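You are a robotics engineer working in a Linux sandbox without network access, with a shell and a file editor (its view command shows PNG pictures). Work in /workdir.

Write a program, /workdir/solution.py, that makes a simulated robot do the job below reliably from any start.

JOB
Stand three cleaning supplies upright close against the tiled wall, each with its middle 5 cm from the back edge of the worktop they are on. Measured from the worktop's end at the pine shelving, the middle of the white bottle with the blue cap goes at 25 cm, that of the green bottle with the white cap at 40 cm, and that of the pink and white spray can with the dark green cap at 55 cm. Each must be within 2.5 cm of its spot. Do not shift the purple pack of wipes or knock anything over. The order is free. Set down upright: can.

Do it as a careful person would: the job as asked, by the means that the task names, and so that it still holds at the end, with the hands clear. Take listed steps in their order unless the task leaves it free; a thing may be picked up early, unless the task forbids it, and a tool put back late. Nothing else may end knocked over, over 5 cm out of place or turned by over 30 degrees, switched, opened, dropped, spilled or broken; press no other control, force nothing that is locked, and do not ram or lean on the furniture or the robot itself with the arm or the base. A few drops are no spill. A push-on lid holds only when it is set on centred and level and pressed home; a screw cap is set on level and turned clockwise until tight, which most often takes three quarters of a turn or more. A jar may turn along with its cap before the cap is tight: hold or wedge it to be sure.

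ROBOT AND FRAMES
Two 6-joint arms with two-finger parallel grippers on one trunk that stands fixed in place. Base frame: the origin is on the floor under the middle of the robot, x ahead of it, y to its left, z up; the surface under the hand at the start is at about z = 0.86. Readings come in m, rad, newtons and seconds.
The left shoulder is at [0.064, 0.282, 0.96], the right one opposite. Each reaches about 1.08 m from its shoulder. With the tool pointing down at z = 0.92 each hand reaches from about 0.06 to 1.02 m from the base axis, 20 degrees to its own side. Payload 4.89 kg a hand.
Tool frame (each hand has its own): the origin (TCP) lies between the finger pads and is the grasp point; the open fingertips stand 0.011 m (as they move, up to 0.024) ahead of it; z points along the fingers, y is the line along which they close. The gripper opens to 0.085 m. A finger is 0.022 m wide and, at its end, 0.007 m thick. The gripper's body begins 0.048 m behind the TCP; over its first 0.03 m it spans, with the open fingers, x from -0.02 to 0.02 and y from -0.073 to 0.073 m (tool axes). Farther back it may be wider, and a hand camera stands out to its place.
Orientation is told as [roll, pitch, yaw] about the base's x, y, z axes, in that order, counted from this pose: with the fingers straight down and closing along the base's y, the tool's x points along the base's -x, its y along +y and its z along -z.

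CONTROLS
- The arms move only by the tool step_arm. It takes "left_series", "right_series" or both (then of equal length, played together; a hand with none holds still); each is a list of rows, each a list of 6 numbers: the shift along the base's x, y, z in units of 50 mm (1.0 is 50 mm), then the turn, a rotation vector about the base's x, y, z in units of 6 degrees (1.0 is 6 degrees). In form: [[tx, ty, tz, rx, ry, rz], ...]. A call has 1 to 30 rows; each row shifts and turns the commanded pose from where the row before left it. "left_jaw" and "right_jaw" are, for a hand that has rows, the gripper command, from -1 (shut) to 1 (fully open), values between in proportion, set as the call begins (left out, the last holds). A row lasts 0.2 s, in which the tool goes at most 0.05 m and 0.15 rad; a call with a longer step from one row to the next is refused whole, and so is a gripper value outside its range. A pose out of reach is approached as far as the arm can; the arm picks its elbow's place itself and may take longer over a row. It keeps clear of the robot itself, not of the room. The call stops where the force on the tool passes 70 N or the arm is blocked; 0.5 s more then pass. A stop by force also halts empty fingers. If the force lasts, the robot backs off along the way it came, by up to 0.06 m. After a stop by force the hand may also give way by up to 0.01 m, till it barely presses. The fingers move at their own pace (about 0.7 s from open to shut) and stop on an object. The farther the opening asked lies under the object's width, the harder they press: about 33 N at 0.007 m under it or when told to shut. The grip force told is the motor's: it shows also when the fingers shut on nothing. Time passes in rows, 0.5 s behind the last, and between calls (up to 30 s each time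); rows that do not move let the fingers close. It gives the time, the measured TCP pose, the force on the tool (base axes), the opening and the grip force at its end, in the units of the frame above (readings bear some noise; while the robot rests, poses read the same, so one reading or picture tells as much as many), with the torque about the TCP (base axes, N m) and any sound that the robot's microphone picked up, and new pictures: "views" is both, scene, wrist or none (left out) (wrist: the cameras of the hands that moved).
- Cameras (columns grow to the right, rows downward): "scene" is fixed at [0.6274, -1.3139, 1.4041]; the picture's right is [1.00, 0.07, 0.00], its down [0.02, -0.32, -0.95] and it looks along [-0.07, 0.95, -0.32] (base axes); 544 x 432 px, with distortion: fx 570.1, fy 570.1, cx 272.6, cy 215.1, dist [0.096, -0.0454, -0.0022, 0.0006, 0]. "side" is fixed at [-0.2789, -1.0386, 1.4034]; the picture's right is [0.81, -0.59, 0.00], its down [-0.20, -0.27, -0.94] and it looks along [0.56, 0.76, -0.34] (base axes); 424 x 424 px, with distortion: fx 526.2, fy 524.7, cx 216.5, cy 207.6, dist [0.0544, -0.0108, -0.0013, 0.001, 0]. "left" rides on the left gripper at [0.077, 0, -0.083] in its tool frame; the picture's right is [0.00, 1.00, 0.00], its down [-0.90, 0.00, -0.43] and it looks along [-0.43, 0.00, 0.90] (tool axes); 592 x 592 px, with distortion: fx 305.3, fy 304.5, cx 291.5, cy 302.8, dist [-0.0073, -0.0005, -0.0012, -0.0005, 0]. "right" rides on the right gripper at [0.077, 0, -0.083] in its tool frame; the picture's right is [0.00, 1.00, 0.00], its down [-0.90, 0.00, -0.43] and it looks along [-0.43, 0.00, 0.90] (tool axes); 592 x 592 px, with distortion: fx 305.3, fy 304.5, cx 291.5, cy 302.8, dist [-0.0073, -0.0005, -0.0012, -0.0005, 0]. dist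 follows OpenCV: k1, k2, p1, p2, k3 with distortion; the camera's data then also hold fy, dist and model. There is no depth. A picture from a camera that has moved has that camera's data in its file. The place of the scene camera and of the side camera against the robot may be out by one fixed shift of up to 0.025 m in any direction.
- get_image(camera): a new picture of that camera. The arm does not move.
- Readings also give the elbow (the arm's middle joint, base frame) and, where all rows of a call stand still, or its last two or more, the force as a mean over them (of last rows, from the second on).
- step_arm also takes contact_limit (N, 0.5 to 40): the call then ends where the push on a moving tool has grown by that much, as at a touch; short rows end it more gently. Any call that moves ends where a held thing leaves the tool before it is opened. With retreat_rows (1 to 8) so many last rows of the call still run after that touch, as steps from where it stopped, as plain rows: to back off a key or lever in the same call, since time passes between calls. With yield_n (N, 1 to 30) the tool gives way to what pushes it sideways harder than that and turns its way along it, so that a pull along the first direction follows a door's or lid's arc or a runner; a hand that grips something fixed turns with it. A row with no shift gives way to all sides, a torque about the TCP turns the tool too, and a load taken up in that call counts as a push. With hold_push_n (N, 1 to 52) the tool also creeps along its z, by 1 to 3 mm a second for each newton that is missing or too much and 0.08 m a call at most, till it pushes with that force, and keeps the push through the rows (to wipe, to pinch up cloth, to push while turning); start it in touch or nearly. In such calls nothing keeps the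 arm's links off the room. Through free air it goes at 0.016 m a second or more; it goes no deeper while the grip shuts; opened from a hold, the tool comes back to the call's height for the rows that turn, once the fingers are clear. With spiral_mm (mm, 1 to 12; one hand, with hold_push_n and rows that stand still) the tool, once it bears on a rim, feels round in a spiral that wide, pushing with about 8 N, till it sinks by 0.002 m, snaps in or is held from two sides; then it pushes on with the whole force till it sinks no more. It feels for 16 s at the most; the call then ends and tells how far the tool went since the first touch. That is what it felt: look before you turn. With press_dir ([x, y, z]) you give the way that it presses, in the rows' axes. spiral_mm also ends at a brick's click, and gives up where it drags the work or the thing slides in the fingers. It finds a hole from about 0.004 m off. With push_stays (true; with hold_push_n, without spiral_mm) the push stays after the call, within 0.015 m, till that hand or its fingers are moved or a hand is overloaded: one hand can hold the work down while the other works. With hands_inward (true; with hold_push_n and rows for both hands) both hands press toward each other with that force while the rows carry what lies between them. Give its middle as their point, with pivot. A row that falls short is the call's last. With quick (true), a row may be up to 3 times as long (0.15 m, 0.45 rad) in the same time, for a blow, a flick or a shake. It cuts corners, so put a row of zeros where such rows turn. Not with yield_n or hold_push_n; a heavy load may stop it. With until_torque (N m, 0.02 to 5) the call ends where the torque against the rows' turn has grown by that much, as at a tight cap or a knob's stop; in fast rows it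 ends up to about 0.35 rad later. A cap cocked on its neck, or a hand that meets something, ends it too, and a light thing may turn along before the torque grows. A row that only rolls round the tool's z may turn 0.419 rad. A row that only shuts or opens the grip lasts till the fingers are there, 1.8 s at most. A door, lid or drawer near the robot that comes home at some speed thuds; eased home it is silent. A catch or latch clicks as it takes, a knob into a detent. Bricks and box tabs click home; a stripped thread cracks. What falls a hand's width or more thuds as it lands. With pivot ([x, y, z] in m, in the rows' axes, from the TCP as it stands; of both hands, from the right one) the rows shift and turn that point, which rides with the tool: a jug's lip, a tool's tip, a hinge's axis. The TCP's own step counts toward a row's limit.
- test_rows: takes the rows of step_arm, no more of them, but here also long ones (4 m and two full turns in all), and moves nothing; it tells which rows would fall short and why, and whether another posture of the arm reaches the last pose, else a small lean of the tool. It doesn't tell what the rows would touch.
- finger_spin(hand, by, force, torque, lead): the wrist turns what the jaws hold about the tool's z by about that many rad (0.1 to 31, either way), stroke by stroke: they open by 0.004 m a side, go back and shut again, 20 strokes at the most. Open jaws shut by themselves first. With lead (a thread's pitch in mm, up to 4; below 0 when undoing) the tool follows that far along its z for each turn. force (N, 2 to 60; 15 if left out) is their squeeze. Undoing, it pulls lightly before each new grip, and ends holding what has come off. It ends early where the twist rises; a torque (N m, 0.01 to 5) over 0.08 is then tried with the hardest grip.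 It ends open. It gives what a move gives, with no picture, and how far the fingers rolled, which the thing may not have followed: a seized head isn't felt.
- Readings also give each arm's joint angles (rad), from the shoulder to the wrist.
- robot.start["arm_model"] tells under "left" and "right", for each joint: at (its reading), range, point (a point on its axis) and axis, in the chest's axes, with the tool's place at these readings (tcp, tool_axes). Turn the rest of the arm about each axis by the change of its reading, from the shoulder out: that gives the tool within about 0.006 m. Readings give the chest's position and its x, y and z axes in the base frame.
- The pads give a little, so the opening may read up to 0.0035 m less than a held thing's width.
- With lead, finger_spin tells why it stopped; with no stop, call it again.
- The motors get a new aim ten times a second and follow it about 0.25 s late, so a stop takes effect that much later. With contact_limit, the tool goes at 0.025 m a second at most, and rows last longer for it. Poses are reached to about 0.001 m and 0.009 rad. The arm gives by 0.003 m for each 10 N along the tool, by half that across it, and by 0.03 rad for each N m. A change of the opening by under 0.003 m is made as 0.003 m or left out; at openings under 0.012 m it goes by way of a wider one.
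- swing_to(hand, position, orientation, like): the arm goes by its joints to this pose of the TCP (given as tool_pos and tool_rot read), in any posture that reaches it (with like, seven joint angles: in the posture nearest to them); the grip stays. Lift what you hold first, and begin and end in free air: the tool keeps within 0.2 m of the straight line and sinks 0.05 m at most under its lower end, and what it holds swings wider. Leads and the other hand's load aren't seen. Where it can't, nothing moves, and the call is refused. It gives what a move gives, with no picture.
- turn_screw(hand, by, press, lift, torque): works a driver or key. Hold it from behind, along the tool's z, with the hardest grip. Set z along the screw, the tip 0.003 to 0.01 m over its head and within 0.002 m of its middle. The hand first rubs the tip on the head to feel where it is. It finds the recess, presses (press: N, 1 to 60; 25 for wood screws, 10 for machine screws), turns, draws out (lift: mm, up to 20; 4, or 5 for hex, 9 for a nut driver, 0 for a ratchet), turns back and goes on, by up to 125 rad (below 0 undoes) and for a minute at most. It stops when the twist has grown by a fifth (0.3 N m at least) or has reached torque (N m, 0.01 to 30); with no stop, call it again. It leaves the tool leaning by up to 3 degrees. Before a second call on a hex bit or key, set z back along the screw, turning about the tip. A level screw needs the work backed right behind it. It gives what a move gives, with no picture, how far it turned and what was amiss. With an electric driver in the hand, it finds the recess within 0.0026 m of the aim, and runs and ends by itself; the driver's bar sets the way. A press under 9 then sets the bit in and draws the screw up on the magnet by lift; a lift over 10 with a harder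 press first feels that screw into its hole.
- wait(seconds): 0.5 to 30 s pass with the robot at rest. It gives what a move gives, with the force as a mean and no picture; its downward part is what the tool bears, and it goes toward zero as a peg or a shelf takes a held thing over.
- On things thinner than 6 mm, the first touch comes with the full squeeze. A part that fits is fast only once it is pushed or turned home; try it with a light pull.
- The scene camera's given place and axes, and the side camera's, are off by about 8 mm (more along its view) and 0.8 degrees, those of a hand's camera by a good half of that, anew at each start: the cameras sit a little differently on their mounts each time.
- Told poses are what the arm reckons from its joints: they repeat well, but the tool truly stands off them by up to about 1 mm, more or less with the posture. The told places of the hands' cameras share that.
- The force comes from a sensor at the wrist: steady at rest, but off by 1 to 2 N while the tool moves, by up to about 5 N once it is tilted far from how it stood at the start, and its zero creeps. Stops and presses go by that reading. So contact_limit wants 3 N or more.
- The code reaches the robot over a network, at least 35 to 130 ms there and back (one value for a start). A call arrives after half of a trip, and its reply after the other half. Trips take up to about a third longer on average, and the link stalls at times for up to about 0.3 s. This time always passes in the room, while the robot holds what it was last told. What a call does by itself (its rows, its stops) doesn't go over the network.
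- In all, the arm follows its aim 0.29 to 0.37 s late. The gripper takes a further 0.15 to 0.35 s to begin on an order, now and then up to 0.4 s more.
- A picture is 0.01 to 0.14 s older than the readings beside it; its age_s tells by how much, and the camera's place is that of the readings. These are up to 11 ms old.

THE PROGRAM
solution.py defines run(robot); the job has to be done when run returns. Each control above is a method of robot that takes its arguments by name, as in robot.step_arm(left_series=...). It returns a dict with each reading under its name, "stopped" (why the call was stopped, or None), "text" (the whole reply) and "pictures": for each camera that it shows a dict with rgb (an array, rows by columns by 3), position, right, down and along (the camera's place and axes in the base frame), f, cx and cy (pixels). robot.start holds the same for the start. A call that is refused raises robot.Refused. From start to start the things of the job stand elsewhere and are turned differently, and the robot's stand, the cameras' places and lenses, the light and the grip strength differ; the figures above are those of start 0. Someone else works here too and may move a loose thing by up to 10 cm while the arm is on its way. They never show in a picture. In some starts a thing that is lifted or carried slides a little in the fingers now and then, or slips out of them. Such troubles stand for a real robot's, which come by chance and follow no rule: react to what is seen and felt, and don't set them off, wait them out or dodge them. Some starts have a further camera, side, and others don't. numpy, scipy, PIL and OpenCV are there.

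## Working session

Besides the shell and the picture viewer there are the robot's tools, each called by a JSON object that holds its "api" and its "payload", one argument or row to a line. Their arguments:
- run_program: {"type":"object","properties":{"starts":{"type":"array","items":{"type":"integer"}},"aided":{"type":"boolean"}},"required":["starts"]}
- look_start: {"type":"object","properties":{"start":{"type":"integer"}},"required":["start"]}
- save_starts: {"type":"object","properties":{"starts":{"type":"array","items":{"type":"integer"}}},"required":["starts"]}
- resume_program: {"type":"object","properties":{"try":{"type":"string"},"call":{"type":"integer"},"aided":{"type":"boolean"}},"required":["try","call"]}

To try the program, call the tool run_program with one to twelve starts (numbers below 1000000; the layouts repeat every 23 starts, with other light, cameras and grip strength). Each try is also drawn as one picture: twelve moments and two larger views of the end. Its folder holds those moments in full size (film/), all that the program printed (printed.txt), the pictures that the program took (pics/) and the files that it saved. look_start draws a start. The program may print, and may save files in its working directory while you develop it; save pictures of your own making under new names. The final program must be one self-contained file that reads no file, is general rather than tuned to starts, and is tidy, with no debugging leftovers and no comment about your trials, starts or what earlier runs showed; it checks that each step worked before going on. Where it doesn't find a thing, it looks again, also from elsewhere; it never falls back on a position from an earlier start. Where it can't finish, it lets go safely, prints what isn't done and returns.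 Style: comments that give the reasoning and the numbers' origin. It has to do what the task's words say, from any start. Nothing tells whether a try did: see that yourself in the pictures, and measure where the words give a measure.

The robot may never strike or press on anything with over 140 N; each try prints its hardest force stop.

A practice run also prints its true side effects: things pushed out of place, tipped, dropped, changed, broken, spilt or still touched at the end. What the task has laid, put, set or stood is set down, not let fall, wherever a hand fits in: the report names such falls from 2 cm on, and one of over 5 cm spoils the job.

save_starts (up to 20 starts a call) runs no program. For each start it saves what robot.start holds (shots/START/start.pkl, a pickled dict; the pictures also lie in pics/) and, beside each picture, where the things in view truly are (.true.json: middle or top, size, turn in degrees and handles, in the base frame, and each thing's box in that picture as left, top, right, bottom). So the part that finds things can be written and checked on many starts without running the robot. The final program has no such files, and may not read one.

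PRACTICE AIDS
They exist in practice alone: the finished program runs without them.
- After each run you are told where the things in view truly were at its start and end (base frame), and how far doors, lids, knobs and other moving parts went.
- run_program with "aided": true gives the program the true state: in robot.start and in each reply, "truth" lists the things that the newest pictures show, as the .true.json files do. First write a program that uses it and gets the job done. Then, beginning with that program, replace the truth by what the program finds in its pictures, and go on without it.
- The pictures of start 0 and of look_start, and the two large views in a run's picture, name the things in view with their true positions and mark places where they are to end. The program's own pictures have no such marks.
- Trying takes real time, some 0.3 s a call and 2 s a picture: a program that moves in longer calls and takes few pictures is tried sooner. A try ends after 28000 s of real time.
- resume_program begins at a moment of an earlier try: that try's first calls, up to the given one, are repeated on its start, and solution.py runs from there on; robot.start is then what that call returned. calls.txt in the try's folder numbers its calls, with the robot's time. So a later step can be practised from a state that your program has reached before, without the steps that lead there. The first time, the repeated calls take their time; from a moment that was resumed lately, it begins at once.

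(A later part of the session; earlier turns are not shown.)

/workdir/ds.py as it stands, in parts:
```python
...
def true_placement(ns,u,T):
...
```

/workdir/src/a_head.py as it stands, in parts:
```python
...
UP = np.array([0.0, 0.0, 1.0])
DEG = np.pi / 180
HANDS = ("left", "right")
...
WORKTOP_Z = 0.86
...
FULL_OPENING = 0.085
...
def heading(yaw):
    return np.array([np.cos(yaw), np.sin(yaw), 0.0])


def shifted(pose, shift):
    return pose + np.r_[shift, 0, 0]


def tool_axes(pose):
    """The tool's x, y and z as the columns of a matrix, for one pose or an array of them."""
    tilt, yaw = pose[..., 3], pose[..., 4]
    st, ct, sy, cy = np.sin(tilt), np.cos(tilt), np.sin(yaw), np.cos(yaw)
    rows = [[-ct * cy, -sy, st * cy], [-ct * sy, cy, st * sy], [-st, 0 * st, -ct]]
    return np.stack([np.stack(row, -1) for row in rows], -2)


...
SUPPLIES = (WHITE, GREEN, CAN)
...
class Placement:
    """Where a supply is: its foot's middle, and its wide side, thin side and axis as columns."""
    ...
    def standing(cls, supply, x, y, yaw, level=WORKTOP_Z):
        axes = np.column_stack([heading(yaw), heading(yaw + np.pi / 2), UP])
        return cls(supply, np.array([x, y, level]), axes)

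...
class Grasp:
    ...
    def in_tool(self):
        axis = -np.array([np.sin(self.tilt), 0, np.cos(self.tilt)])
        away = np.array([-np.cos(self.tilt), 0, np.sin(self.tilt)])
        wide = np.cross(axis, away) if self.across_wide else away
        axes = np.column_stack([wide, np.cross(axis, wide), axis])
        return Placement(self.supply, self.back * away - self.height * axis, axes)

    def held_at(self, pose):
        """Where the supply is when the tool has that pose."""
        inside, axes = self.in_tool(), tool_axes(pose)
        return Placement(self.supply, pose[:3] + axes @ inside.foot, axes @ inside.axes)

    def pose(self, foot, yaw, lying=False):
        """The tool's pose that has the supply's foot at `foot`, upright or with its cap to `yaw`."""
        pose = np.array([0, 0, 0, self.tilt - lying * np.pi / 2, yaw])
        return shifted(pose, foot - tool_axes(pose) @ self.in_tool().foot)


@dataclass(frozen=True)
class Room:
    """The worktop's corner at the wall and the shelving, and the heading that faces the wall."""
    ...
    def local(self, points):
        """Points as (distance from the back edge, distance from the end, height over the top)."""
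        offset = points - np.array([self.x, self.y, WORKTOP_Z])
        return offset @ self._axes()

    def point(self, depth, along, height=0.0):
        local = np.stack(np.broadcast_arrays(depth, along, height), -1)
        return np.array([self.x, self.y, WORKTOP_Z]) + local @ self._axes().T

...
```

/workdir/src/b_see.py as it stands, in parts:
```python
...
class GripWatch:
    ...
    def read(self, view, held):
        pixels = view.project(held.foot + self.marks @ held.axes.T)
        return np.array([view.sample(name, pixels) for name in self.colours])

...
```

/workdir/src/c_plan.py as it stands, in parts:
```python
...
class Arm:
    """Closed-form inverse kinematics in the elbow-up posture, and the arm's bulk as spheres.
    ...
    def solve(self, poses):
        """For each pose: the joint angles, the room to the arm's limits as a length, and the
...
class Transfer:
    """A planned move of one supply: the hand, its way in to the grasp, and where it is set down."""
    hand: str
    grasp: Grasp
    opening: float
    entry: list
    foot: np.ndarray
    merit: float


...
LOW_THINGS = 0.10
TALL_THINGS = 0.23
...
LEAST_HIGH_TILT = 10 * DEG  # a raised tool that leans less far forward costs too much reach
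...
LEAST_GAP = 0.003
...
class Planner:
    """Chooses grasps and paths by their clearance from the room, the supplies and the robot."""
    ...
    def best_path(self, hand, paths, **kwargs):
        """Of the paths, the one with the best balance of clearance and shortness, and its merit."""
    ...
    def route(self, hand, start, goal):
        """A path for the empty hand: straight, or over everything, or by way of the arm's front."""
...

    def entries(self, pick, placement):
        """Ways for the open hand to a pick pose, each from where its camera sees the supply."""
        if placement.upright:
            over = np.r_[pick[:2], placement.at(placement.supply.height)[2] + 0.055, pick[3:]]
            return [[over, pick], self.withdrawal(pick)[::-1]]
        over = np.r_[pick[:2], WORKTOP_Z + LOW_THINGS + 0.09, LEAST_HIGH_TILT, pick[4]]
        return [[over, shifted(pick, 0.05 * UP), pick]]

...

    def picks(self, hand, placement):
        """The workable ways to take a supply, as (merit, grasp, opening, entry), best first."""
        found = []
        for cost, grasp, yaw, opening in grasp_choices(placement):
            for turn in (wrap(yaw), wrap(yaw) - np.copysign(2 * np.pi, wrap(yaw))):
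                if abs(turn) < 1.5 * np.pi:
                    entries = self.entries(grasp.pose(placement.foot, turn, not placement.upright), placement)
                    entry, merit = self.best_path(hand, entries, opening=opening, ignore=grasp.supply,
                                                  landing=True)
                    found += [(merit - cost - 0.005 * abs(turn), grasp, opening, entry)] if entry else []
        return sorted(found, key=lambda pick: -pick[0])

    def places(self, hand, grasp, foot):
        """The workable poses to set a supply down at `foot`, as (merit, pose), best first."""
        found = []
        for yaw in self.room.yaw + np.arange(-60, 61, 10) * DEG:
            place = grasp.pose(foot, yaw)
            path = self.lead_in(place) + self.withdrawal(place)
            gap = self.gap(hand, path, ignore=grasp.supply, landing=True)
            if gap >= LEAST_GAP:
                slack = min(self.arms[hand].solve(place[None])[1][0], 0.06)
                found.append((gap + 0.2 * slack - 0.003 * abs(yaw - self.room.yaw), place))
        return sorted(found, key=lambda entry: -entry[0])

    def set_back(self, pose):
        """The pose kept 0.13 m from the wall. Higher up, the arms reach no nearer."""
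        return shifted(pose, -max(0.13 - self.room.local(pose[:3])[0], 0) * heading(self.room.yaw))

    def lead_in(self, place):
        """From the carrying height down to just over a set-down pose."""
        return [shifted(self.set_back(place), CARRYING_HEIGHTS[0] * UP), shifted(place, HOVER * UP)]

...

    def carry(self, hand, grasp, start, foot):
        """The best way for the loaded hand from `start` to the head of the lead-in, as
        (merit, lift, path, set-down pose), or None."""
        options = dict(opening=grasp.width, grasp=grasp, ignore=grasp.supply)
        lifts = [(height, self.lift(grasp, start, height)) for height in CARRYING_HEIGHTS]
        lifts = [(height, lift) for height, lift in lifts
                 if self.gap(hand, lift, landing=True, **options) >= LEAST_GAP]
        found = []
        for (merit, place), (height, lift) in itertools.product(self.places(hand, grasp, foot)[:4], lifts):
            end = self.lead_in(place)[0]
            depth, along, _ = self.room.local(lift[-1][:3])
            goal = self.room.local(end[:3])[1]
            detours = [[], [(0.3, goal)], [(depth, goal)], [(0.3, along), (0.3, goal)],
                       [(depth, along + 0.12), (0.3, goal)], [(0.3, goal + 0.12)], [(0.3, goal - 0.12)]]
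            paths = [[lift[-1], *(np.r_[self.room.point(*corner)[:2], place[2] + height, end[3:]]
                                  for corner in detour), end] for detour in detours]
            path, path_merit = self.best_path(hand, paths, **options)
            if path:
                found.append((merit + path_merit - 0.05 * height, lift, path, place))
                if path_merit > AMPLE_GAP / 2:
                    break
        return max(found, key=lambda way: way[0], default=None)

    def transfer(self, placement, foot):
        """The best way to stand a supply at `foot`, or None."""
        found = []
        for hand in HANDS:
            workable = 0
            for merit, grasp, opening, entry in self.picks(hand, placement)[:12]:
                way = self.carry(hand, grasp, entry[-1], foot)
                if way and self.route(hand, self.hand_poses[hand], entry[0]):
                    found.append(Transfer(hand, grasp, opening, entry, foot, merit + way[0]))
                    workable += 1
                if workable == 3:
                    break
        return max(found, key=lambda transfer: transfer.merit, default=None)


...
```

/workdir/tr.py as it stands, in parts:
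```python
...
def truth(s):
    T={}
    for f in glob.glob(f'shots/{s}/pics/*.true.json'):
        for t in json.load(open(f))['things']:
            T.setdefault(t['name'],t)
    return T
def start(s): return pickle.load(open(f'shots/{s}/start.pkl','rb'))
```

```bash
cd /workdir; cat src/x_offsets.py; echo -----; cat tplan.py; echo -----; cat tstage.py; echo ----; cat tdbg.py; echo; cat ds.py; cat tr.py; ls src runs
```

```text
import pickle
N={WHITE:'cream cleaner',GREEN:'washing-up liquid',CAN:'air freshener can'}
PARK={'left':np.array([.27,.38,1.34,0,0]),'right':np.array([.30,-.45,1.34,0,0])}
def run(robot):
    b=Body(robot); arms={h:Arm(robot.start,h) for h in HANDS}; T={}; log=[]
    def upd(r):
        for t in r.get('truth') or []: T[t['name']]=t
    upd(robot.start)
    w=T['kitchen unit worktop']['top']; room=Room(w[0]+.4,w[1]+.65,0)
    def pls():
        pl={}
        for u,n in N.items():
            if n not in T: continue
            t=T[n]; c=t['centre']
            pl[u]=Placement.standing(u,c[0],c[1],t['yaw']*DEG) if t['tilt']<45 else Placement.lying(u,c[0],c[1],(t['yaw']-90)*DEG,.86 if c[2]>.86 else .797)
        return pl
    def shot(h,tag,u=None):
        r=robot.get_image(camera=h); upd(r)
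        log.append(dict(tag=tag,hand=h,pic=r['pictures'][h],truth=dict(T),seen=[t['name'] for t in r.get('truth') or []],pose=b.pose(h),opening=b.opening(h),supply=u and u.name))
        if 0:
            t=T[N[u]]; ps=b.pose(h); d=np.array(t['centre'])-ps[:3]
            print('  %-8s t=%.1f'%(tag,b.reading['clock']),ps[:3].round(3),'w %.4f'%b.opening(h),'fz',b.force(h)[2],'| rel %3d %3d %3d'%(d@heading(ps[4])*1e3,d@heading(ps[4]+np.pi/2)*1e3,d[2]*1e3),t['centre'],t['yaw'],t['tilt'],'' if N[u] in log[-1]['seen'] else 'UNSEEN',(b.reading['stopped'] or '')[:20], {k:v for k,v in b.reading.items() if 'sound' in k or 'hear' in k} or '')
    try:
        b.follow({h:[shifted(b.pose(h),.09*UP),np.array([.36,y,1.37,0,0])] for h,y in (('left',.2),('right',-.25))})
        for h in HANDS: shot(h,'survey')
        b.follow({h:[np.r_[room.point(.42,v,.40)[:3],15*DEG,0]] for h,v in (('left',.22),('right',.62))})
        for h in HANDS: shot(h,'near')
        b.follow({h:[np.array([.36,y,1.37,0,0]),PARK[h]] for h,y in (('left',.2),('right',-.25))})
        for h in HANDS: shot(h,'park')
        todo=list(SUPPLIES)
        while todo:
            pl=pls(); P=Planner(arms,room,b.poses(),pl)
            r=[(P.transfer(pl[u],room.point(.055,u.spot)),u) for u in todo if u in pl and pl[u].upright]; ok=[x for x in r if x[0]]
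            if not ok: print('no plan',todo); break
            t,u=max(ok,key=lambda x:x[0].merit); h=t.hand; g=t.grasp
            print(u.name,h,'h %.3f tilt %d yaw %d'%(g.height,g.tilt/DEG,t.pick[4]/DEG),T[N[u]]['centre'])
            try:
                app=P.approach(t.pick,pl[u])
                b.move(h,P.route(h,b.pose(h),app)[1:]); shot(h,'over',u)
                if np.linalg.norm(pls()[u].foot-pl[u].foot)>.005: print('MOVED'); continue
                if t.opening<.085: b.set_jaws(h,t.opening)
                b.move(h,[t.pick],.12); shot(h,'around',u)
                if np.linalg.norm(pls()[u].foot-pl[u].foot)>.005: print('MOVED late'); b.move(h,[app],.12); continue
                for dz,dt in ((.008,0),(.02,0),(.04,0),(.06,0),(.01,-10),(.03,-20),(.02,8)):
                    b.move(h,[t.pick+np.array([0,0,dz,dt*DEG,0])],.12); shot(h,'offset',u)
                b.move(h,[app],.12)
                todo.remove(u)
            except Trouble as e:
                print('TROUBLE',e); shot(h,'trouble',u); b.set_jaws(h,.085); b.follow({h:P.withdrawal(b.pose(h),u)[1:]}); shot(h,'trouble2',u); todo.remove(u)
            P=Planner(arms,room,b.poses(),pls()); b.move(h,P.route(h,b.pose(h),PARK[h])[1:]); shot(h,'park')
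    finally:
        pickle.dump(dict(log=log,room=(room.x,room.y)),open('log.pkl','wb'))
-----
import sys,time
exec(open('src/a_head.py').read()+open('src/c_plan.py').read())
from tr import *; from ds import true_placement
PARK={'left':np.array([.27,.38,1.34,0,0]),'right':np.array([.30,-.45,1.34,0,0])}
for s in map(int,sys.argv[1:]):
    T=truth(s); st=start(s); w=T['kitchen unit worktop']['top']; room=Room(w[0]+.4,w[1]+.65,0)
    pl={u:true_placement(globals(),u,T) for u in SUPPLIES}
    arms={h:Arm(st,h) for h in HANDS}
    todo=list(SUPPLIES)
    while todo:
        P=Planner(arms,room,PARK,pl); t0=time.time()
        r=[(P.transfer(pl[u],room.point(.054,u.spot)),u) for u in todo]; ok=[x for x in r if x[0]]
        if not ok: print(s,'FAIL',[u.name for u in todo]); break
        t,u=max(ok,key=lambda x:x[0].merit); dt=time.time()-t0; pick=t.entry[-1]
        m,lift,path,place=P.carry(t.hand,t.grasp,pick,t.foot)
        print(s,u.name[:5],t.hand[0],'h%d t%d yaw %d op%d e%d pl %d n%d lift %.2f m %.3f gaps %.3f %.3f %.0fs'%(t.grasp.height*1e3,t.grasp.tilt/DEG,pick[4]/DEG,t.opening*1e3,len(t.entry),place[4]/DEG,len(path),lift[-1][2]-lift[0][2],t.merit,P.gap(t.hand,t.entry,t.opening,ignore=u,landing=True),P.gap(t.hand,path,t.grasp.width,t.grasp,u),dt),*[x[1].name[:5] for x in r if not x[0]])
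        pl[u]=Placement.standing(u,*t.foot[:2],place[4]); todo.remove(u)
-----
import sys,time
exec(open('src/a_head.py').read()+open('src/c_plan.py').read())
from tr import *; from ds import true_placement
PARK={'left':np.array([.27,.38,1.34,0,0]),'right':np.array([.30,-.45,1.34,0,0])}
s=int(sys.argv[1]); u=SUPPLIES[int(sys.argv[2])]
T=truth(s); st=start(s); w=T['kitchen unit worktop']['top']; room=Room(w[0]+.4,w[1]+.65,0)
pl={u:true_placement(globals(),u,T) for u in SUPPLIES}
print({u.name:room.local(p.foot).round(2) for u,p in pl.items()}, room.local(np.array(T['pack of floor wipes']['centre'])).round(2))
P=Planner({h:Arm(st,h) for h in HANDS},room,PARK,pl)
for d in (.2,.28,.58,.64,.7):
    for a in np.arange(.15,.9,.1):
        t0=time.time(); t=P.transfer(pl[u],room.point(d,a))
        if t:
            m,lift,path,place=P.carry(t.hand,t.grasp,t.entry[-1],t.foot)
            print(d,round(a,2),t.hand,'h%d t%d m %.3f place %d lift %.2f %.1fs'%(t.grasp.height*1e3,t.grasp.tilt/DEG,t.merit,place[4]/DEG,lift[-1][2]-lift[0][2],time.time()-t0))
----
import sys,time
src=open('src/a_head.py').read()+open('src/c_plan.py').read()
src=src.replace("        return min(AMPLE_GAP, *gaps)","        self.last=np.round(gaps,3)\n        return min(AMPLE_GAP, *gaps)").replace("            return min(room.min(), -0.001)","            self.last=('reach',room.min().round(3),room.argmin(),len(room),np.abs(np.diff(angles, axis=0)).max(initial=0).round(2))\n            return min(room.min(), -0.001)")
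exec(src)
from tr import *; from ds import true_placement
np.set_printoptions(linewidth=200,suppress=True)
PARK={'left':np.array([.27,.38,1.34,0,0]),'right':np.array([.30,-.45,1.34,0,0])}
s=int(sys.argv[1]); u=SUPPLIES[int(sys.argv[2])]; h=sys.argv[3]
T=truth(s); st=start(s); w=T['kitchen unit worktop']['top']; room=Room(w[0]+.4,w[1]+.65,0)
pl={u:true_placement(globals(),u,T) for u in SUPPLIES}
P=Planner({h:Arm(st,h) for h in HANDS},room,PARK,pl); print(room,room.local(pl[u].at(.11)))
for cost,g,yaw,op in grasp_choices(pl[u]):
    if len(sys.argv)>4 and not eval(sys.argv[4]): continue
    pick=g.pose(pl[u].foot,wrap(yaw),not pl[u].upright); e=P.entries(pick,pl[u])[0]
    print('h%d t%d y%d w%d op%d'%(g.height*1e3,g.tilt/DEG,wrap(yaw)/DEG,g.across_wide,op*1e3),end=' ')
    gp=P.gap(h,e,op,ignore=u,landing=True); print('%.3f'%gp,P.last,[P.arms[h].solve(x[None])[1].round(3)[0] for x in e] if gp<0 else '',end=' ')
    if gp>0:
        l=P.lift(g,pick,.135); print('lift %.3f'%P.gap(h,l,g.width,g,u,True),P.last if P.gap(h,l,g.width,g,u,True)<.003 else '','places',len(P.places(h,g,room.point(.054,u.spot))),'carry',bool(P.carry(h,g,pick,room.point(.054,u.spot))),end='')
    print()

"""dev: dataset access"""
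import pickle,glob,numpy as np,json
def logs(pat='runs/00[67]_start*/log.pkl'):
    for f in sorted(glob.glob(pat)):
        d=pickle.load(open(f,'rb')); yield f.split('/')[1],d
def true_placement(ns,u,T):
    N={'white bottle':'cream cleaner','green bottle':'washing-up liquid','spray can':'air freshener can'}
    t=T.get(N[u.name])
    if t is None: return None
    c=np.array(t['centre']); P=ns['Placement']; DEG=np.pi/180
    half={'white bottle':.103,'green bottle':.1125,'spray can':.0975}[u.name]
    if t['tilt']<45: return P.standing(u,c[0],c[1],t['yaw']*DEG,c[2]-half)
    yaw=(t['yaw']-90)*DEG; c=c+ns['heading'](yaw)*(u.height/2-half)
    return P.lying(u,c[0],c[1],yaw,.86 if c[2]>.86 else .797)

def calibrated(ns,d):
    """views of a log, with the mounts found from its first pictures"""
    M={}
    for h in ('left','right'):
        ls=[l for l in d['log'][:4] if l['hand']==h]
        M[h]=ns['find_mount']([ns['View'].of(l['pic']) for l in ls],[(l['pose'][:3],ns['tool_axes'](l['pose'])) for l in ls])
    return lambda l: ns['View'].of(l['pic']).remounted(*M[l['hand']])
import json,glob,pickle,numpy as np
def truth(s):
    T={}
    for f in glob.glob(f'shots/{s}/pics/*.true.json'):
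        for t in json.load(open(f))['things']:
            T.setdefault(t['name'],t)
    return T
def start(s): return pickle.load(open(f'shots/{s}/start.pkl','rb'))
runs:
003_start3
004_start9
005_start0
006_start0
007_start1
007_start10
007_start2
007_start4
007_start5
007_start6
007_start7
007_start8
008_start14
008_start15

src:
a_head.py
b_see.py
c_plan.py
d_body.py
x_aided.py
x_offsets.py
```

View /workdir/shots/9/pics/000_scene.png

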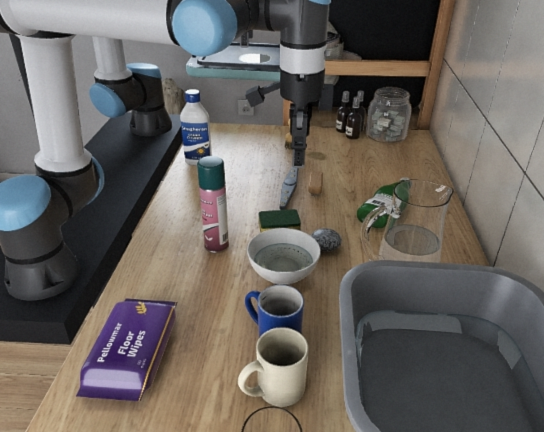

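```bash
cd /workdir; python3 tdbg.py 9 1 right; python3 tdbg.py 9 1 left; python3 - <<'E'
from tr import *
T=truth(9)
w=T['kitchen unit worktop']['top']
for n,t in T.items():
    c=t.get('centre') or t.get('top')
    print(n, [round(w[0]+.4-c[0],3), round(w[1]+.65-c[1],3), c[2]], t.get('size'), t.get('yaw'), t.get('tilt'))
print(w)
E
```

```text
Room(x=1.041, y=0.34700000000000003, yaw=0) [0.18925    0.49816506 0.024     ]
h65 t52 y59 w1 op85 -0.036 ('reach', np.float64(-0.036), np.int64(11), 15, np.float64(0.24)) [np.float64(0.069), np.float64(-0.036), np.float64(-0.024)] 
h65 t58 y59 w1 op85 -0.018 ('reach', np.float64(-0.018), np.int64(9), 14, np.float64(0.27)) [np.float64(0.069), np.float64(-0.018), np.float64(-0.018)] 
h65 t65 y59 w1 op85 -0.007 [ 0.005  0.188  0.265  0.593 -0.007  0.01   0.023  0.11   0.1    0.398  0.489  0.268  0.046] [np.float64(0.069), np.float64(0.005), np.float64(0.017)] 
h65 t75 y59 w1 op85 0.018 [0.037 0.189 0.265 0.593 0.054 0.018 0.023 0.098 0.119 0.433 0.525 0.305 0.025]  lift 0.018  places 0 carry False
h65 t85 y59 w1 op85 0.002 [0.068 0.19  0.265 0.587 0.082 0.022 0.024 0.086 0.139 0.47  0.562 0.343 0.002]  lift 0.002 [0.069 0.19  0.265 0.586 0.082 0.022 0.024 0.086 0.139 0.47  0.562 0.343 0.002] places 0 carry False
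h115 t52 y59 w1 op85 -0.076 ('reach', np.float64(-0.076), np.int64(11), 15, np.float64(0.25)) [np.float64(0.045), np.float64(-0.076), np.float64(-0.066)] 
h115 t58 y59 w1 op85 -0.057 ('reach', np.float64(-0.057), np.int64(10), 14, np.float64(0.31)) [np.float64(0.045), np.float64(-0.057), np.float64(-0.046)] 
h115 t65 y59 w1 op85 -0.034 ('reach', np.float64(-0.034), np.int64(8), 12, np.float64(0.21)) [np.float64(0.045), np.float64(-0.034), np.float64(-0.022)] 
h115 t75 y59 w1 op85 -0.001 ('reach', np.float64(-0.001), np.int64(6), 10, np.float64(0.15)) [np.float64(0.045), np.float64(-0.001), np.float64(0.012)] 
h115 t85 y59 w1 op85 0.022 [0.033 0.188 0.265 0.624 0.046 0.022 0.024 0.11  0.114 0.426 0.518 0.3   0.027]  lift 0.022  places 0 carry False
Room(x=1.041, y=0.34700000000000003, yaw=0) [0.18925    0.49816506 0.024     ]
h65 t52 y59 w1 op85 -0.127 ('reach', np.float64(-0.127), np.int64(0), 15, np.float64(0.08)) [np.float64(-0.127), np.float64(-0.069), np.float64(-0.06)] 
h65 t58 y59 w1 op85 -0.127 ('reach', np.float64(-0.127), np.int64(0), 14, np.float64(0.07)) [np.float64(-0.127), np.float64(-0.071), np.float64(-0.062)] 
h65 t65 y59 w1 op85 -0.127 ('reach', np.float64(-0.127), np.int64(0), 12, np.float64(0.08)) [np.float64(-0.127), np.float64(-0.074), np.float64(-0.064)] 
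h65 t75 y59 w1 op85 -0.127 ('reach', np.float64(-0.127), np.int64(0), 10, np.float64(0.07)) [np.float64(-0.127), np.float64(-0.079), np.float64(-0.069)] 
h65 t85 y59 w1 op85 -0.127 ('reach', np.float64(-0.127), np.int64(0), 10, np.float64(0.04)) [np.float64(-0.127), np.float64(-0.085), np.float64(-0.074)] 
h115 t52 y59 w1 op85 -0.119 ('reach', np.float64(-0.119), np.int64(0), 15, np.float64(0.08)) [np.float64(-0.119), np.float64(-0.072), np.float64(-0.063)] 
h115 t58 y59 w1 op85 -0.119 ('reach', np.float64(-0.119), np.int64(0), 14, np.float64(0.07)) [np.float64(-0.119), np.float64(-0.073), np.float64(-0.063)] 
h115 t65 y59 w1 op85 -0.119 ('reach', np.float64(-0.119), np.int64(0), 12, np.float64(0.08)) [np.float64(-0.119), np.float64(-0.074), np.float64(-0.064)] 
h115 t75 y59 w1 op85 -0.119 ('reach', np.float64(-0.119), np.int64(0), 10, np.float64(0.07)) [np.float64(-0.119), np.float64(-0.077), np.float64(-0.066)] 
h115 t85 y59 w1 op85 -0.119 ('reach', np.float64(-0.119), np.int64(0), 10, np.float64(0.04)) [np.float64(-0.119), np.float64(-0.08), np.float64(-0.069)] 
cream cleaner [0.723, 0.299, 0.963] [0.08, 0.046, 0.205] 0.0 0
kitchen unit worktop [0.4, 0.65, 0.86] [1.292, 0.776] -90.0 None
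washing-up liquid [0.188, 0.496, 0.885] [0.078, 0.05, 0.225] 150.0 90
air freshener can [0.599, 0.698, 0.957] [0.057, 0.057, 0.195] -45.0 0
pack of floor wipes [0.687, 1.017, 0.886] [0.215, 0.112, 0.053] 89.0 0
cream cleaner flip lid [0.723, 0.299, 1.07] None None None
lid [0.599, 0.698, 1.05] [0.057, 0.057, 0.052] -45.0 0
vinegar bowl [0.441, 0.787, 0.894] [0.15, 0.148, 0.068] 0.0 0
steel scourer [0.351, 0.677, 0.877] None None None
water jug [0.211, 0.787, 0.965] [0.175, 0.119, 0.21] -160.0 0
sponge [0.461, 0.617, 0.876] None None None
mug [0.451, 0.957, 0.907] [0.116, 0.078, 0.095] 150.0 0
wooden scrubbing brush [0.451, 0.167, 0.907] [0.049, 0.048, 0.094] 0.0 0
spray arm [0.446, 0.417, 0.868] [0.244, 0.04, 0.017] 84.0 0
nail brush [0.376, 0.427, 0.877] [0.095, 0.036, 0.034] 88.0 0
[0.641, -0.303, 0.86]
```

```bash
cd /workdir; python3 - <<'E'
import re
p='src/c_plan.py'; s=open(p).read()
s=s.replace('''    """A planned move of one supply: the hand, its way in to the grasp, and where it is set down."""
    hand: str
    grasp: Grasp
    opening: float
    entry: list
    foot: np.ndarray
''','''    """A planned move of one supply: the hand, its way in to the grasp, and how the supply ends."""
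    hand: str
    grasp: Grasp
    opening: float
    entry: list
    goal: Placement
''')
old=s[s.index("    def entries(self, pick, placement):"):s.index("    def picks(self, hand, placement):")]
new='''    def entries(self, pick, upright):
        """Ways for the open hand to a pose around a supply, each from where its camera sees it."""
        if not upright:
            over = np.r_[pick[:2], WORKTOP_Z + LOW_THINGS + 0.09, LEAST_HIGH_TILT, pick[4]]
            return [[over, shifted(pick, 0.05 * UP), pick]]
        over = np.r_[pick[:2], WORKTOP_Z + TALL_THINGS + 0.045, pick[3:]]
        back = shifted(pick, -0.09 * heading(pick[4]) + 0.045 * UP)  # the fingertips are clear of it
        behind = np.r_[back[:2] - 0.06 * heading(pick[4])[:2], WORKTOP_Z + 0.30, back[3:]]
        return [[over, (over + pick) / 2, pick], [behind, back, pick]]

    def way_out(self, hand, pose, supply, opening=FULL_OPENING):
        """The clearest way up from a pose at a supply, as (gap, path): an entry in reverse."""
        paths = [entry[::-1] for entry in self.entries(pose, upright=pose[3] > LEAST_HIGH_TILT)]
        gaps = [self.gap(hand, path, opening, ignore=supply, landing=True) for path in paths]
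        return max(gaps), paths[np.argmax(gaps)]

'''
s=s.replace(old,new)
s=s.replace('''                    entries = self.entries(grasp.pose(placement.foot, turn, not placement.upright), placement)
                    entry, merit = self.best_path(hand, entries, opening=opening, ignore=grasp.supply,
                                                  landing=True)
''','''                    entries = self.entries(grasp.pose(placement, turn), placement.upright)
                    entry, merit = self.best_path(hand, entries, opening=opening, ignore=grasp.supply,
                                                  landing=True)
''')
old=s[s.index("    def places(self, hand, grasp, foot):"):s.index("    def set_back(self, pose):")]
new='''    def places(self, hand, grasp, goal):
        """The workable poses to set a supply down as `goal`, as (merit, pose), best first.
        A standing supply may be turned any way."""
        found = []
        for yaw in self.room.yaw + np.arange(-60, 61, 10) * DEG if goal.upright else [goal.yaw]:
            place = grasp.pose(goal, yaw)
            gap = self.gap(hand, self.lead_in(place) + [place], ignore=grasp.supply, landing=True)
            if gap >= LEAST_GAP:
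                gap = min(gap, self.way_out(hand, place, grasp.supply)[0])
            if gap >= LEAST_GAP:
                slack = min(self.arms[hand].solve(place[None])[1][0], 0.06)
                found.append((gap + 0.2 * slack - 0.003 * abs(yaw - self.room.yaw), place))
        return sorted(found, key=lambda entry: -entry[0])

'''
s=s.replace(old,new)
s=s.replace("def carry(self, hand, grasp, start, foot):","def carry(self, hand, grasp, start, goal):")
s=s.replace("self.places(hand, grasp, foot)[:4]","self.places(hand, grasp, goal)[:4]")
old=s[s.index("            depth, along, _ = self.room.local(lift[-1][:3])"):s.index("            paths = [[lift[-1], *(np.r_")]
new='''            depth, along, _ = self.room.local(lift[-1][:3])
            lane = self.room.local(end[:3])[1]
            detours = [[], [(0.3, lane)], [(depth, lane)], [(0.3, along), (0.3, lane)],
                       [(depth, along + 0.12), (0.3, lane)], [(0.3, lane + 0.12)], [(0.3, lane - 0.12)]]
'''
s=s.replace(old,new)
s=s.replace('''    def transfer(self, placement, foot):
        """The best way to stand a supply at `foot`, or None."""''','''    def transfer(self, placement, goal):
        """The best way to bring a supply from its placement to `goal`, or None."""''')
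s=s.replace('''                way = self.carry(hand, grasp, entry[-1], foot)
                if way and self.route(hand, self.hand_poses[hand], entry[0]):
                    found.append(Transfer(hand, grasp, opening, entry, foot, merit + way[0]))
''','''                way = self.carry(hand, grasp, entry[-1], goal)
                if way and self.route(hand, self.hand_poses[hand], entry[0]):
                    found.append(Transfer(hand, grasp, opening, entry, grasp.held_at(way[-1]), merit + way[0]))
''')
open(p,'w').write(s)
p='src/a_head.py'; s=open(p).read()
old=s[s.index("    def pose(self, foot, yaw, lying=False):"):s.index("@dataclass(frozen=True)\nclass Room")]
new='''    def pose(self, placement, yaw):
        """The tool's pose, with that yaw, that holds the supply at a placement."""
        pose = np.array([0, 0, 0, self.tilt if placement.upright else self.tilt - np.pi / 2, yaw])
        return shifted(pose, placement.foot - tool_axes(pose) @ self.in_tool().foot)


'''
s=s.replace(old,new)
open(p,'w').write(s)
E
cat > tplan.py <<'E'
import sys,time
exec(open('src/a_head.py').read()+open('src/c_plan.py').read())
from tr import *; from ds import true_placement
PARK={'left':np.array([.27,.38,1.34,0,0]),'right':np.array([.30,-.45,1.34,0,0])}
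for s in map(int,sys.argv[1:]):
    T=truth(s); st=start(s); w=T['kitchen unit worktop']['top']; room=Room(w[0]+.4,w[1]+.65,0)
    pl={u:true_placement(globals(),u,T) for u in SUPPLIES}
    arms={h:Arm(st,h) for h in HANDS}
    todo=list(SUPPLIES)
    while todo:
        P=Planner(arms,room,PARK,pl); t0=time.time()
        r=[(P.transfer(pl[u],Placement.standing(u,*room.point(.054,u.spot)[:2],0)),u) for u in todo]; ok=[x for x in r if x[0]]
        if not ok: print(s,'FAIL',[u.name for u in todo]); break
        t,u=max(ok,key=lambda x:x[0].merit); dt=time.time()-t0; pick=t.entry[-1]
        m,lift,path,place=P.carry(t.hand,t.grasp,pick,t.goal)
        out=P.way_out(t.hand,place,u)
        print(s,u.name[:5],t.hand[0],'h%d t%d w%d yaw %d op%d e%s pl %d n%d lift %.2f m %.3f gaps %.3f %.3f out %s %.3f %.0fs'%(t.grasp.height*1e3,t.grasp.tilt/DEG,t.grasp.across_wide,pick[4]/DEG,t.opening*1e3,'UB'[int(abs(t.entry[0][:2]-pick[:2]).max()>.01)],place[4]/DEG,len(path),lift[-1][2]-lift[0][2],t.merit,P.gap(t.hand,t.entry,t.opening,ignore=u,landing=True),P.gap(t.hand,path,t.grasp.width,t.grasp,u),'UB'[int(abs(out[1][-1][:2]-place[:2]).max()>.01)],out[0],dt),*[x[1].name[:5] for x in r if not x[0]])
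        pl[u]=t.goal; todo.remove(u)
E
(python3 tplan.py 0 1 2 3 4 5 6 7 8 9 10 11 > /tmp/a.txt &  python3 tplan.py 12 13 14 15 16 17 18 19 20 21 22 > /tmp/b.txt; wait); cat /tmp/a.txt /tmp/b.txt
```

```text
0 green r h120 t55 w0 yaw 0 op85 eU pl 0 n2 lift 0.14 m 0.073 gaps 0.025 0.025 out U 0.025 2s
0 white r h140 t55 w0 yaw 0 op85 eU pl 20 n2 lift 0.14 m 0.068 gaps 0.024 0.025 out B 0.025 1s
0 spray r h135 t56 w0 yaw 0 op85 eU pl -29 n2 lift 0.14 m 0.067 gaps 0.025 0.025 out U 0.022 1s
1 green r h125 t47 w0 yaw 0 op85 eU pl 0 n2 lift 0.14 m 0.069 gaps 0.025 0.025 out U 0.025 2s
1 spray r h135 t56 w0 yaw -40 op85 eU pl -29 n2 lift 0.14 m 0.062 gaps 0.024 0.025 out U 0.022 2s
1 white l h145 t47 w0 yaw 11 op85 eU pl 29 n4 lift 0.14 m 0.057 gaps 0.025 0.025 out U 0.022 1s
2 green r h120 t55 w0 yaw 0 op68 eU pl 0 n2 lift 0.14 m 0.070 gaps 0.025 0.025 out U 0.025 5s
2 spray r h135 t56 w0 yaw 20 op85 eU pl -29 n2 lift 0.14 m 0.064 gaps 0.025 0.025 out U 0.022 3s
2 white r h140 t55 w0 yaw 180 op85 eU pl 20 n2 lift 0.14 m 0.048 gaps 0.025 0.025 out B 0.025 2s
3 green l h120 t55 w0 yaw 0 op85 eU pl 0 n2 lift 0.14 m 0.074 gaps 0.025 0.025 out U 0.025 2s
3 spray l h135 t56 w0 yaw 20 op85 eU pl -20 n2 lift 0.14 m 0.070 gaps 0.025 0.025 out U 0.025 1s
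3 white l h110 t58 w1 yaw -110 op85 eU pl 29 n2 lift 0.26 m 0.039 gaps 0.025 0.025 out U 0.011 0s
4 green r h120 t55 w0 yaw 0 op85 eU pl 0 n2 lift 0.14 m 0.073 gaps 0.025 0.025 out U 0.025 2s
4 spray r h135 t56 w0 yaw 59 op85 eU pl -29 n3 lift 0.14 m 0.059 gaps 0.025 0.025 out U 0.022 1s
4 white r h140 t55 w0 yaw 0 op85 eU pl 29 n2 lift 0.14 m 0.057 gaps 0.025 0.025 out B 0.021 1s
5 spray r h138 t49 w0 yaw -20 op85 eU pl -29 n2 lift 0.14 m 0.062 gaps 0.025 0.025 out U 0.022 2s
5 white l h160 t38 w0 yaw 0 op85 eU pl 0 n2 lift 0.14 m 0.058 gaps 0.023 0.025 out U 0.025 2s
5 green r h120 t55 w0 yaw 24 op85 eU pl 0 n2 lift 0.14 m 0.056 gaps 0.025 0.025 out U 0.025 1s
6 green r h125 t47 w0 yaw 0 op85 eU pl 0 n2 lift 0.14 m 0.071 gaps 0.025 0.025 out U 0.025 3s
6 spray r h138 t49 w0 yaw -20 op85 eU pl -29 n2 lift 0.14 m 0.064 gaps 0.025 0.025 out U 0.022 2s
6 white r h140 t55 w0 yaw 180 op85 eU pl 20 n2 lift 0.14 m 0.048 gaps 0.025 0.025 out B 0.025 1s
7 white l h135 t63 w0 yaw 0 op85 eU pl 29 n2 lift 0.14 m 0.058 gaps 0.023 0.025 out U 0.014 3s
7 green r h120 t55 w0 yaw -11 op85 eU pl 0 n3 lift 0.14 m 0.063 gaps 0.025 0.025 out U 0.025 2s
7 spray r h138 t49 w0 yaw 0 op85 eU pl -29 n2 lift 0.14 m 0.065 gaps 0.025 0.025 out U 0.022 1s
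8 green r h120 t55 w0 yaw -11 op85 eU pl 0 n2 lift 0.14 m 0.064 gaps 0.025 0.025 out U 0.025 3s
8 spray r h135 t56 w0 yaw 40 op85 eU pl -29 n3 lift 0.14 m 0.062 gaps 0.025 0.025 out U 0.022 2s
8 white r h140 t55 w0 yaw 11 op85 eU pl 29 n2 lift 0.14 m 0.048 gaps 0.025 0.025 out B 0.021 1s
9 spray r h135 t56 w0 yaw -59 op85 eU pl -29 n2 lift 0.14 m 0.062 gaps 0.025 0.025 out U 0.022 2s green
9 white r h140 t55 w0 yaw 0 op85 eU pl 29 n2 lift 0.14 m 0.056 gaps 0.025 0.025 out B 0.021 1s green
9 FAIL ['green bottle']
10 green r h125 t47 w0 yaw -11 op85 eU pl 0 n3 lift 0.14 m 0.056 gaps 0.024 0.023 out U 0.025 4s
10 spray r h135 t56 w0 yaw -20 op85 eU pl -29 n2 lift 0.14 m 0.064 gaps 0.025 0.025 out U 0.022 2s
10 white r h140 t55 w0 yaw 180 op85 eU pl 20 n2 lift 0.14 m 0.048 gaps 0.025 0.025 out B 0.025 2s
11 spray r h135 t56 w0 yaw 0 op85 eU pl -29 n2 lift 0.14 m 0.066 gaps 0.025 0.025 out U 0.022 3s
11 green r h120 t55 w0 yaw 0 op85 eU pl 0 n2 lift 0.14 m 0.074 gaps 0.025 0.025 out U 0.025 2s
11 white l h172 t27 w0 yaw 0 op85 eU pl 10 n4 lift 0.14 m 0.039 gaps 0.025 0.017 out B 0.025 2s
12 green r h120 t55 w0 yaw 0 op85 eU pl 10 n2 lift 0.14 m 0.068 gaps 0.025 0.025 out B 0.025 3s
12 spray r h135 t56 w0 yaw 0 op85 eU pl -29 n2 lift 0.14 m 0.063 gaps 0.025 0.025 out B 0.022 2s
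12 white l h145 t47 w1 yaw 90 op85 eU pl 29 n4 lift 0.14 m 0.028 gaps 0.025 0.020 out U 0.017 1s
13 spray l h135 t56 w0 yaw 20 op85 eU pl 0 n2 lift 0.14 m 0.071 gaps 0.025 0.025 out U 0.025 3s
13 white l h160 t38 w0 yaw 24 op63 eU pl 0 n4 lift 0.14 m 0.036 gaps 0.024 0.025 out U 0.025 2s
13 green l h120 t55 w1 yaw 90 op85 eU pl 0 n2 lift 0.14 m 0.034 gaps 0.015 0.025 out U 0.025 1s
14 white r h140 t55 w0 yaw 24 op65 eU pl 20 n2 lift 0.14 m 0.047 gaps 0.019 0.025 out U 0.025 3s
14 spray r h135 t56 w0 yaw 20 op85 eU pl -29 n2 lift 0.14 m 0.063 gaps 0.024 0.025 out U 0.022 2s
14 green r h120 t55 w0 yaw 180 op85 eU pl 0 n2 lift 0.14 m 0.053 gaps 0.025 0.025 out U 0.025 1s
15 white r h140 t55 w0 yaw 0 op85 eU pl 29 n2 lift 0.14 m 0.069 gaps 0.025 0.025 out U 0.022 3s
15 spray r h135 t56 w0 yaw -59 op85 eU pl -29 n2 lift 0.14 m 0.062 gaps 0.025 0.025 out U 0.022 2s
15 green r h120 t55 w0 yaw -11 op85 eU pl 0 n2 lift 0.14 m 0.061 gaps 0.022 0.025 out U 0.025 1s
16 white l h145 t47 w0 yaw 0 op85 eU pl 29 n2 lift 0.14 m 0.065 gaps 0.025 0.025 out U 0.022 3s
16 green r h120 t55 w0 yaw 0 op85 eU pl 10 n4 lift 0.14 m 0.061 gaps 0.025 0.020 out B 0.025 2s
16 spray r h135 t56 w0 yaw 0 op85 eU pl -29 n2 lift 0.14 m 0.063 gaps 0.025 0.025 out B 0.022 1s
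17 spray r h135 t56 w0 yaw -20 op85 eU pl -29 n2 lift 0.14 m 0.066 gaps 0.025 0.025 out U 0.022 3s
17 green r h120 t55 w1 yaw 90 op85 eU pl 0 n2 lift 0.14 m 0.046 gaps 0.025 0.025 out U 0.025 2s
17 white r h140 t55 w0 yaw 180 op85 eU pl 20 n2 lift 0.14 m 0.053 gaps 0.025 0.025 out U 0.025 2s
18 green r h120 t55 w0 yaw 0 op85 eU pl 0 n2 lift 0.14 m 0.068 gaps 0.021 0.025 out U 0.025 3s
18 spray r h135 t56 w0 yaw 0 op85 eU pl -29 n2 lift 0.14 m 0.065 gaps 0.025 0.025 out U 0.022 1s
18 white r h135 t63 w0 yaw 0 op65 eU pl 40 n4 lift 0.14 m 0.044 gaps 0.022 0.024 out B 0.010 1s
19 spray r h138 t49 w0 yaw 20 op85 eU pl -29 n2 lift 0.14 m 0.061 gaps 0.025 0.025 out U 0.022 2s
19 green r h125 t47 w0 yaw 24 op85 eU pl 0 n2 lift 0.14 m 0.047 gaps 0.025 0.020 out U 0.025 2s
19 white l h172 t27 w0 yaw 0 op85 eU pl 10 n4 lift 0.14 m 0.042 gaps 0.025 0.020 out B 0.025 1s
20 green l h120 t55 w0 yaw 0 op85 eU pl 0 n2 lift 0.14 m 0.073 gaps 0.025 0.025 out U 0.025 3s
20 white l h145 t47 w0 yaw 0 op85 eU pl 29 n2 lift 0.14 m 0.061 gaps 0.021 0.025 out U 0.022 2s
20 spray r h135 t56 w0 yaw -40 op85 eU pl -29 n2 lift 0.14 m 0.060 gaps 0.025 0.025 out U 0.021 1s
21 white r h140 t55 w0 yaw 0 op85 eU pl 20 n2 lift 0.14 m 0.073 gaps 0.025 0.025 out U 0.025 3s
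21 spray r h135 t56 w0 yaw -40 op85 eU pl -29 n2 lift 0.14 m 0.064 gaps 0.025 0.025 out U 0.022 2s
21 green r h120 t55 w1 yaw -90 op85 eU pl 0 n2 lift 0.14 m 0.045 gaps 0.025 0.025 out U 0.025 1s
22 spray r h135 t56 w0 yaw 0 op85 eU pl -29 n2 lift 0.14 m 0.065 gaps 0.025 0.025 out U 0.021 3s
22 green r h120 t55 w0 yaw 11 op85 eU pl 0 n2 lift 0.14 m 0.065 gaps 0.025 0.025 out U 0.025 2s
22 white l h160 t38 w0 yaw 0 op85 eU pl 0 n3 lift 0.14 m 0.050 gaps 0.016 0.025 out U 0.025 1s
```

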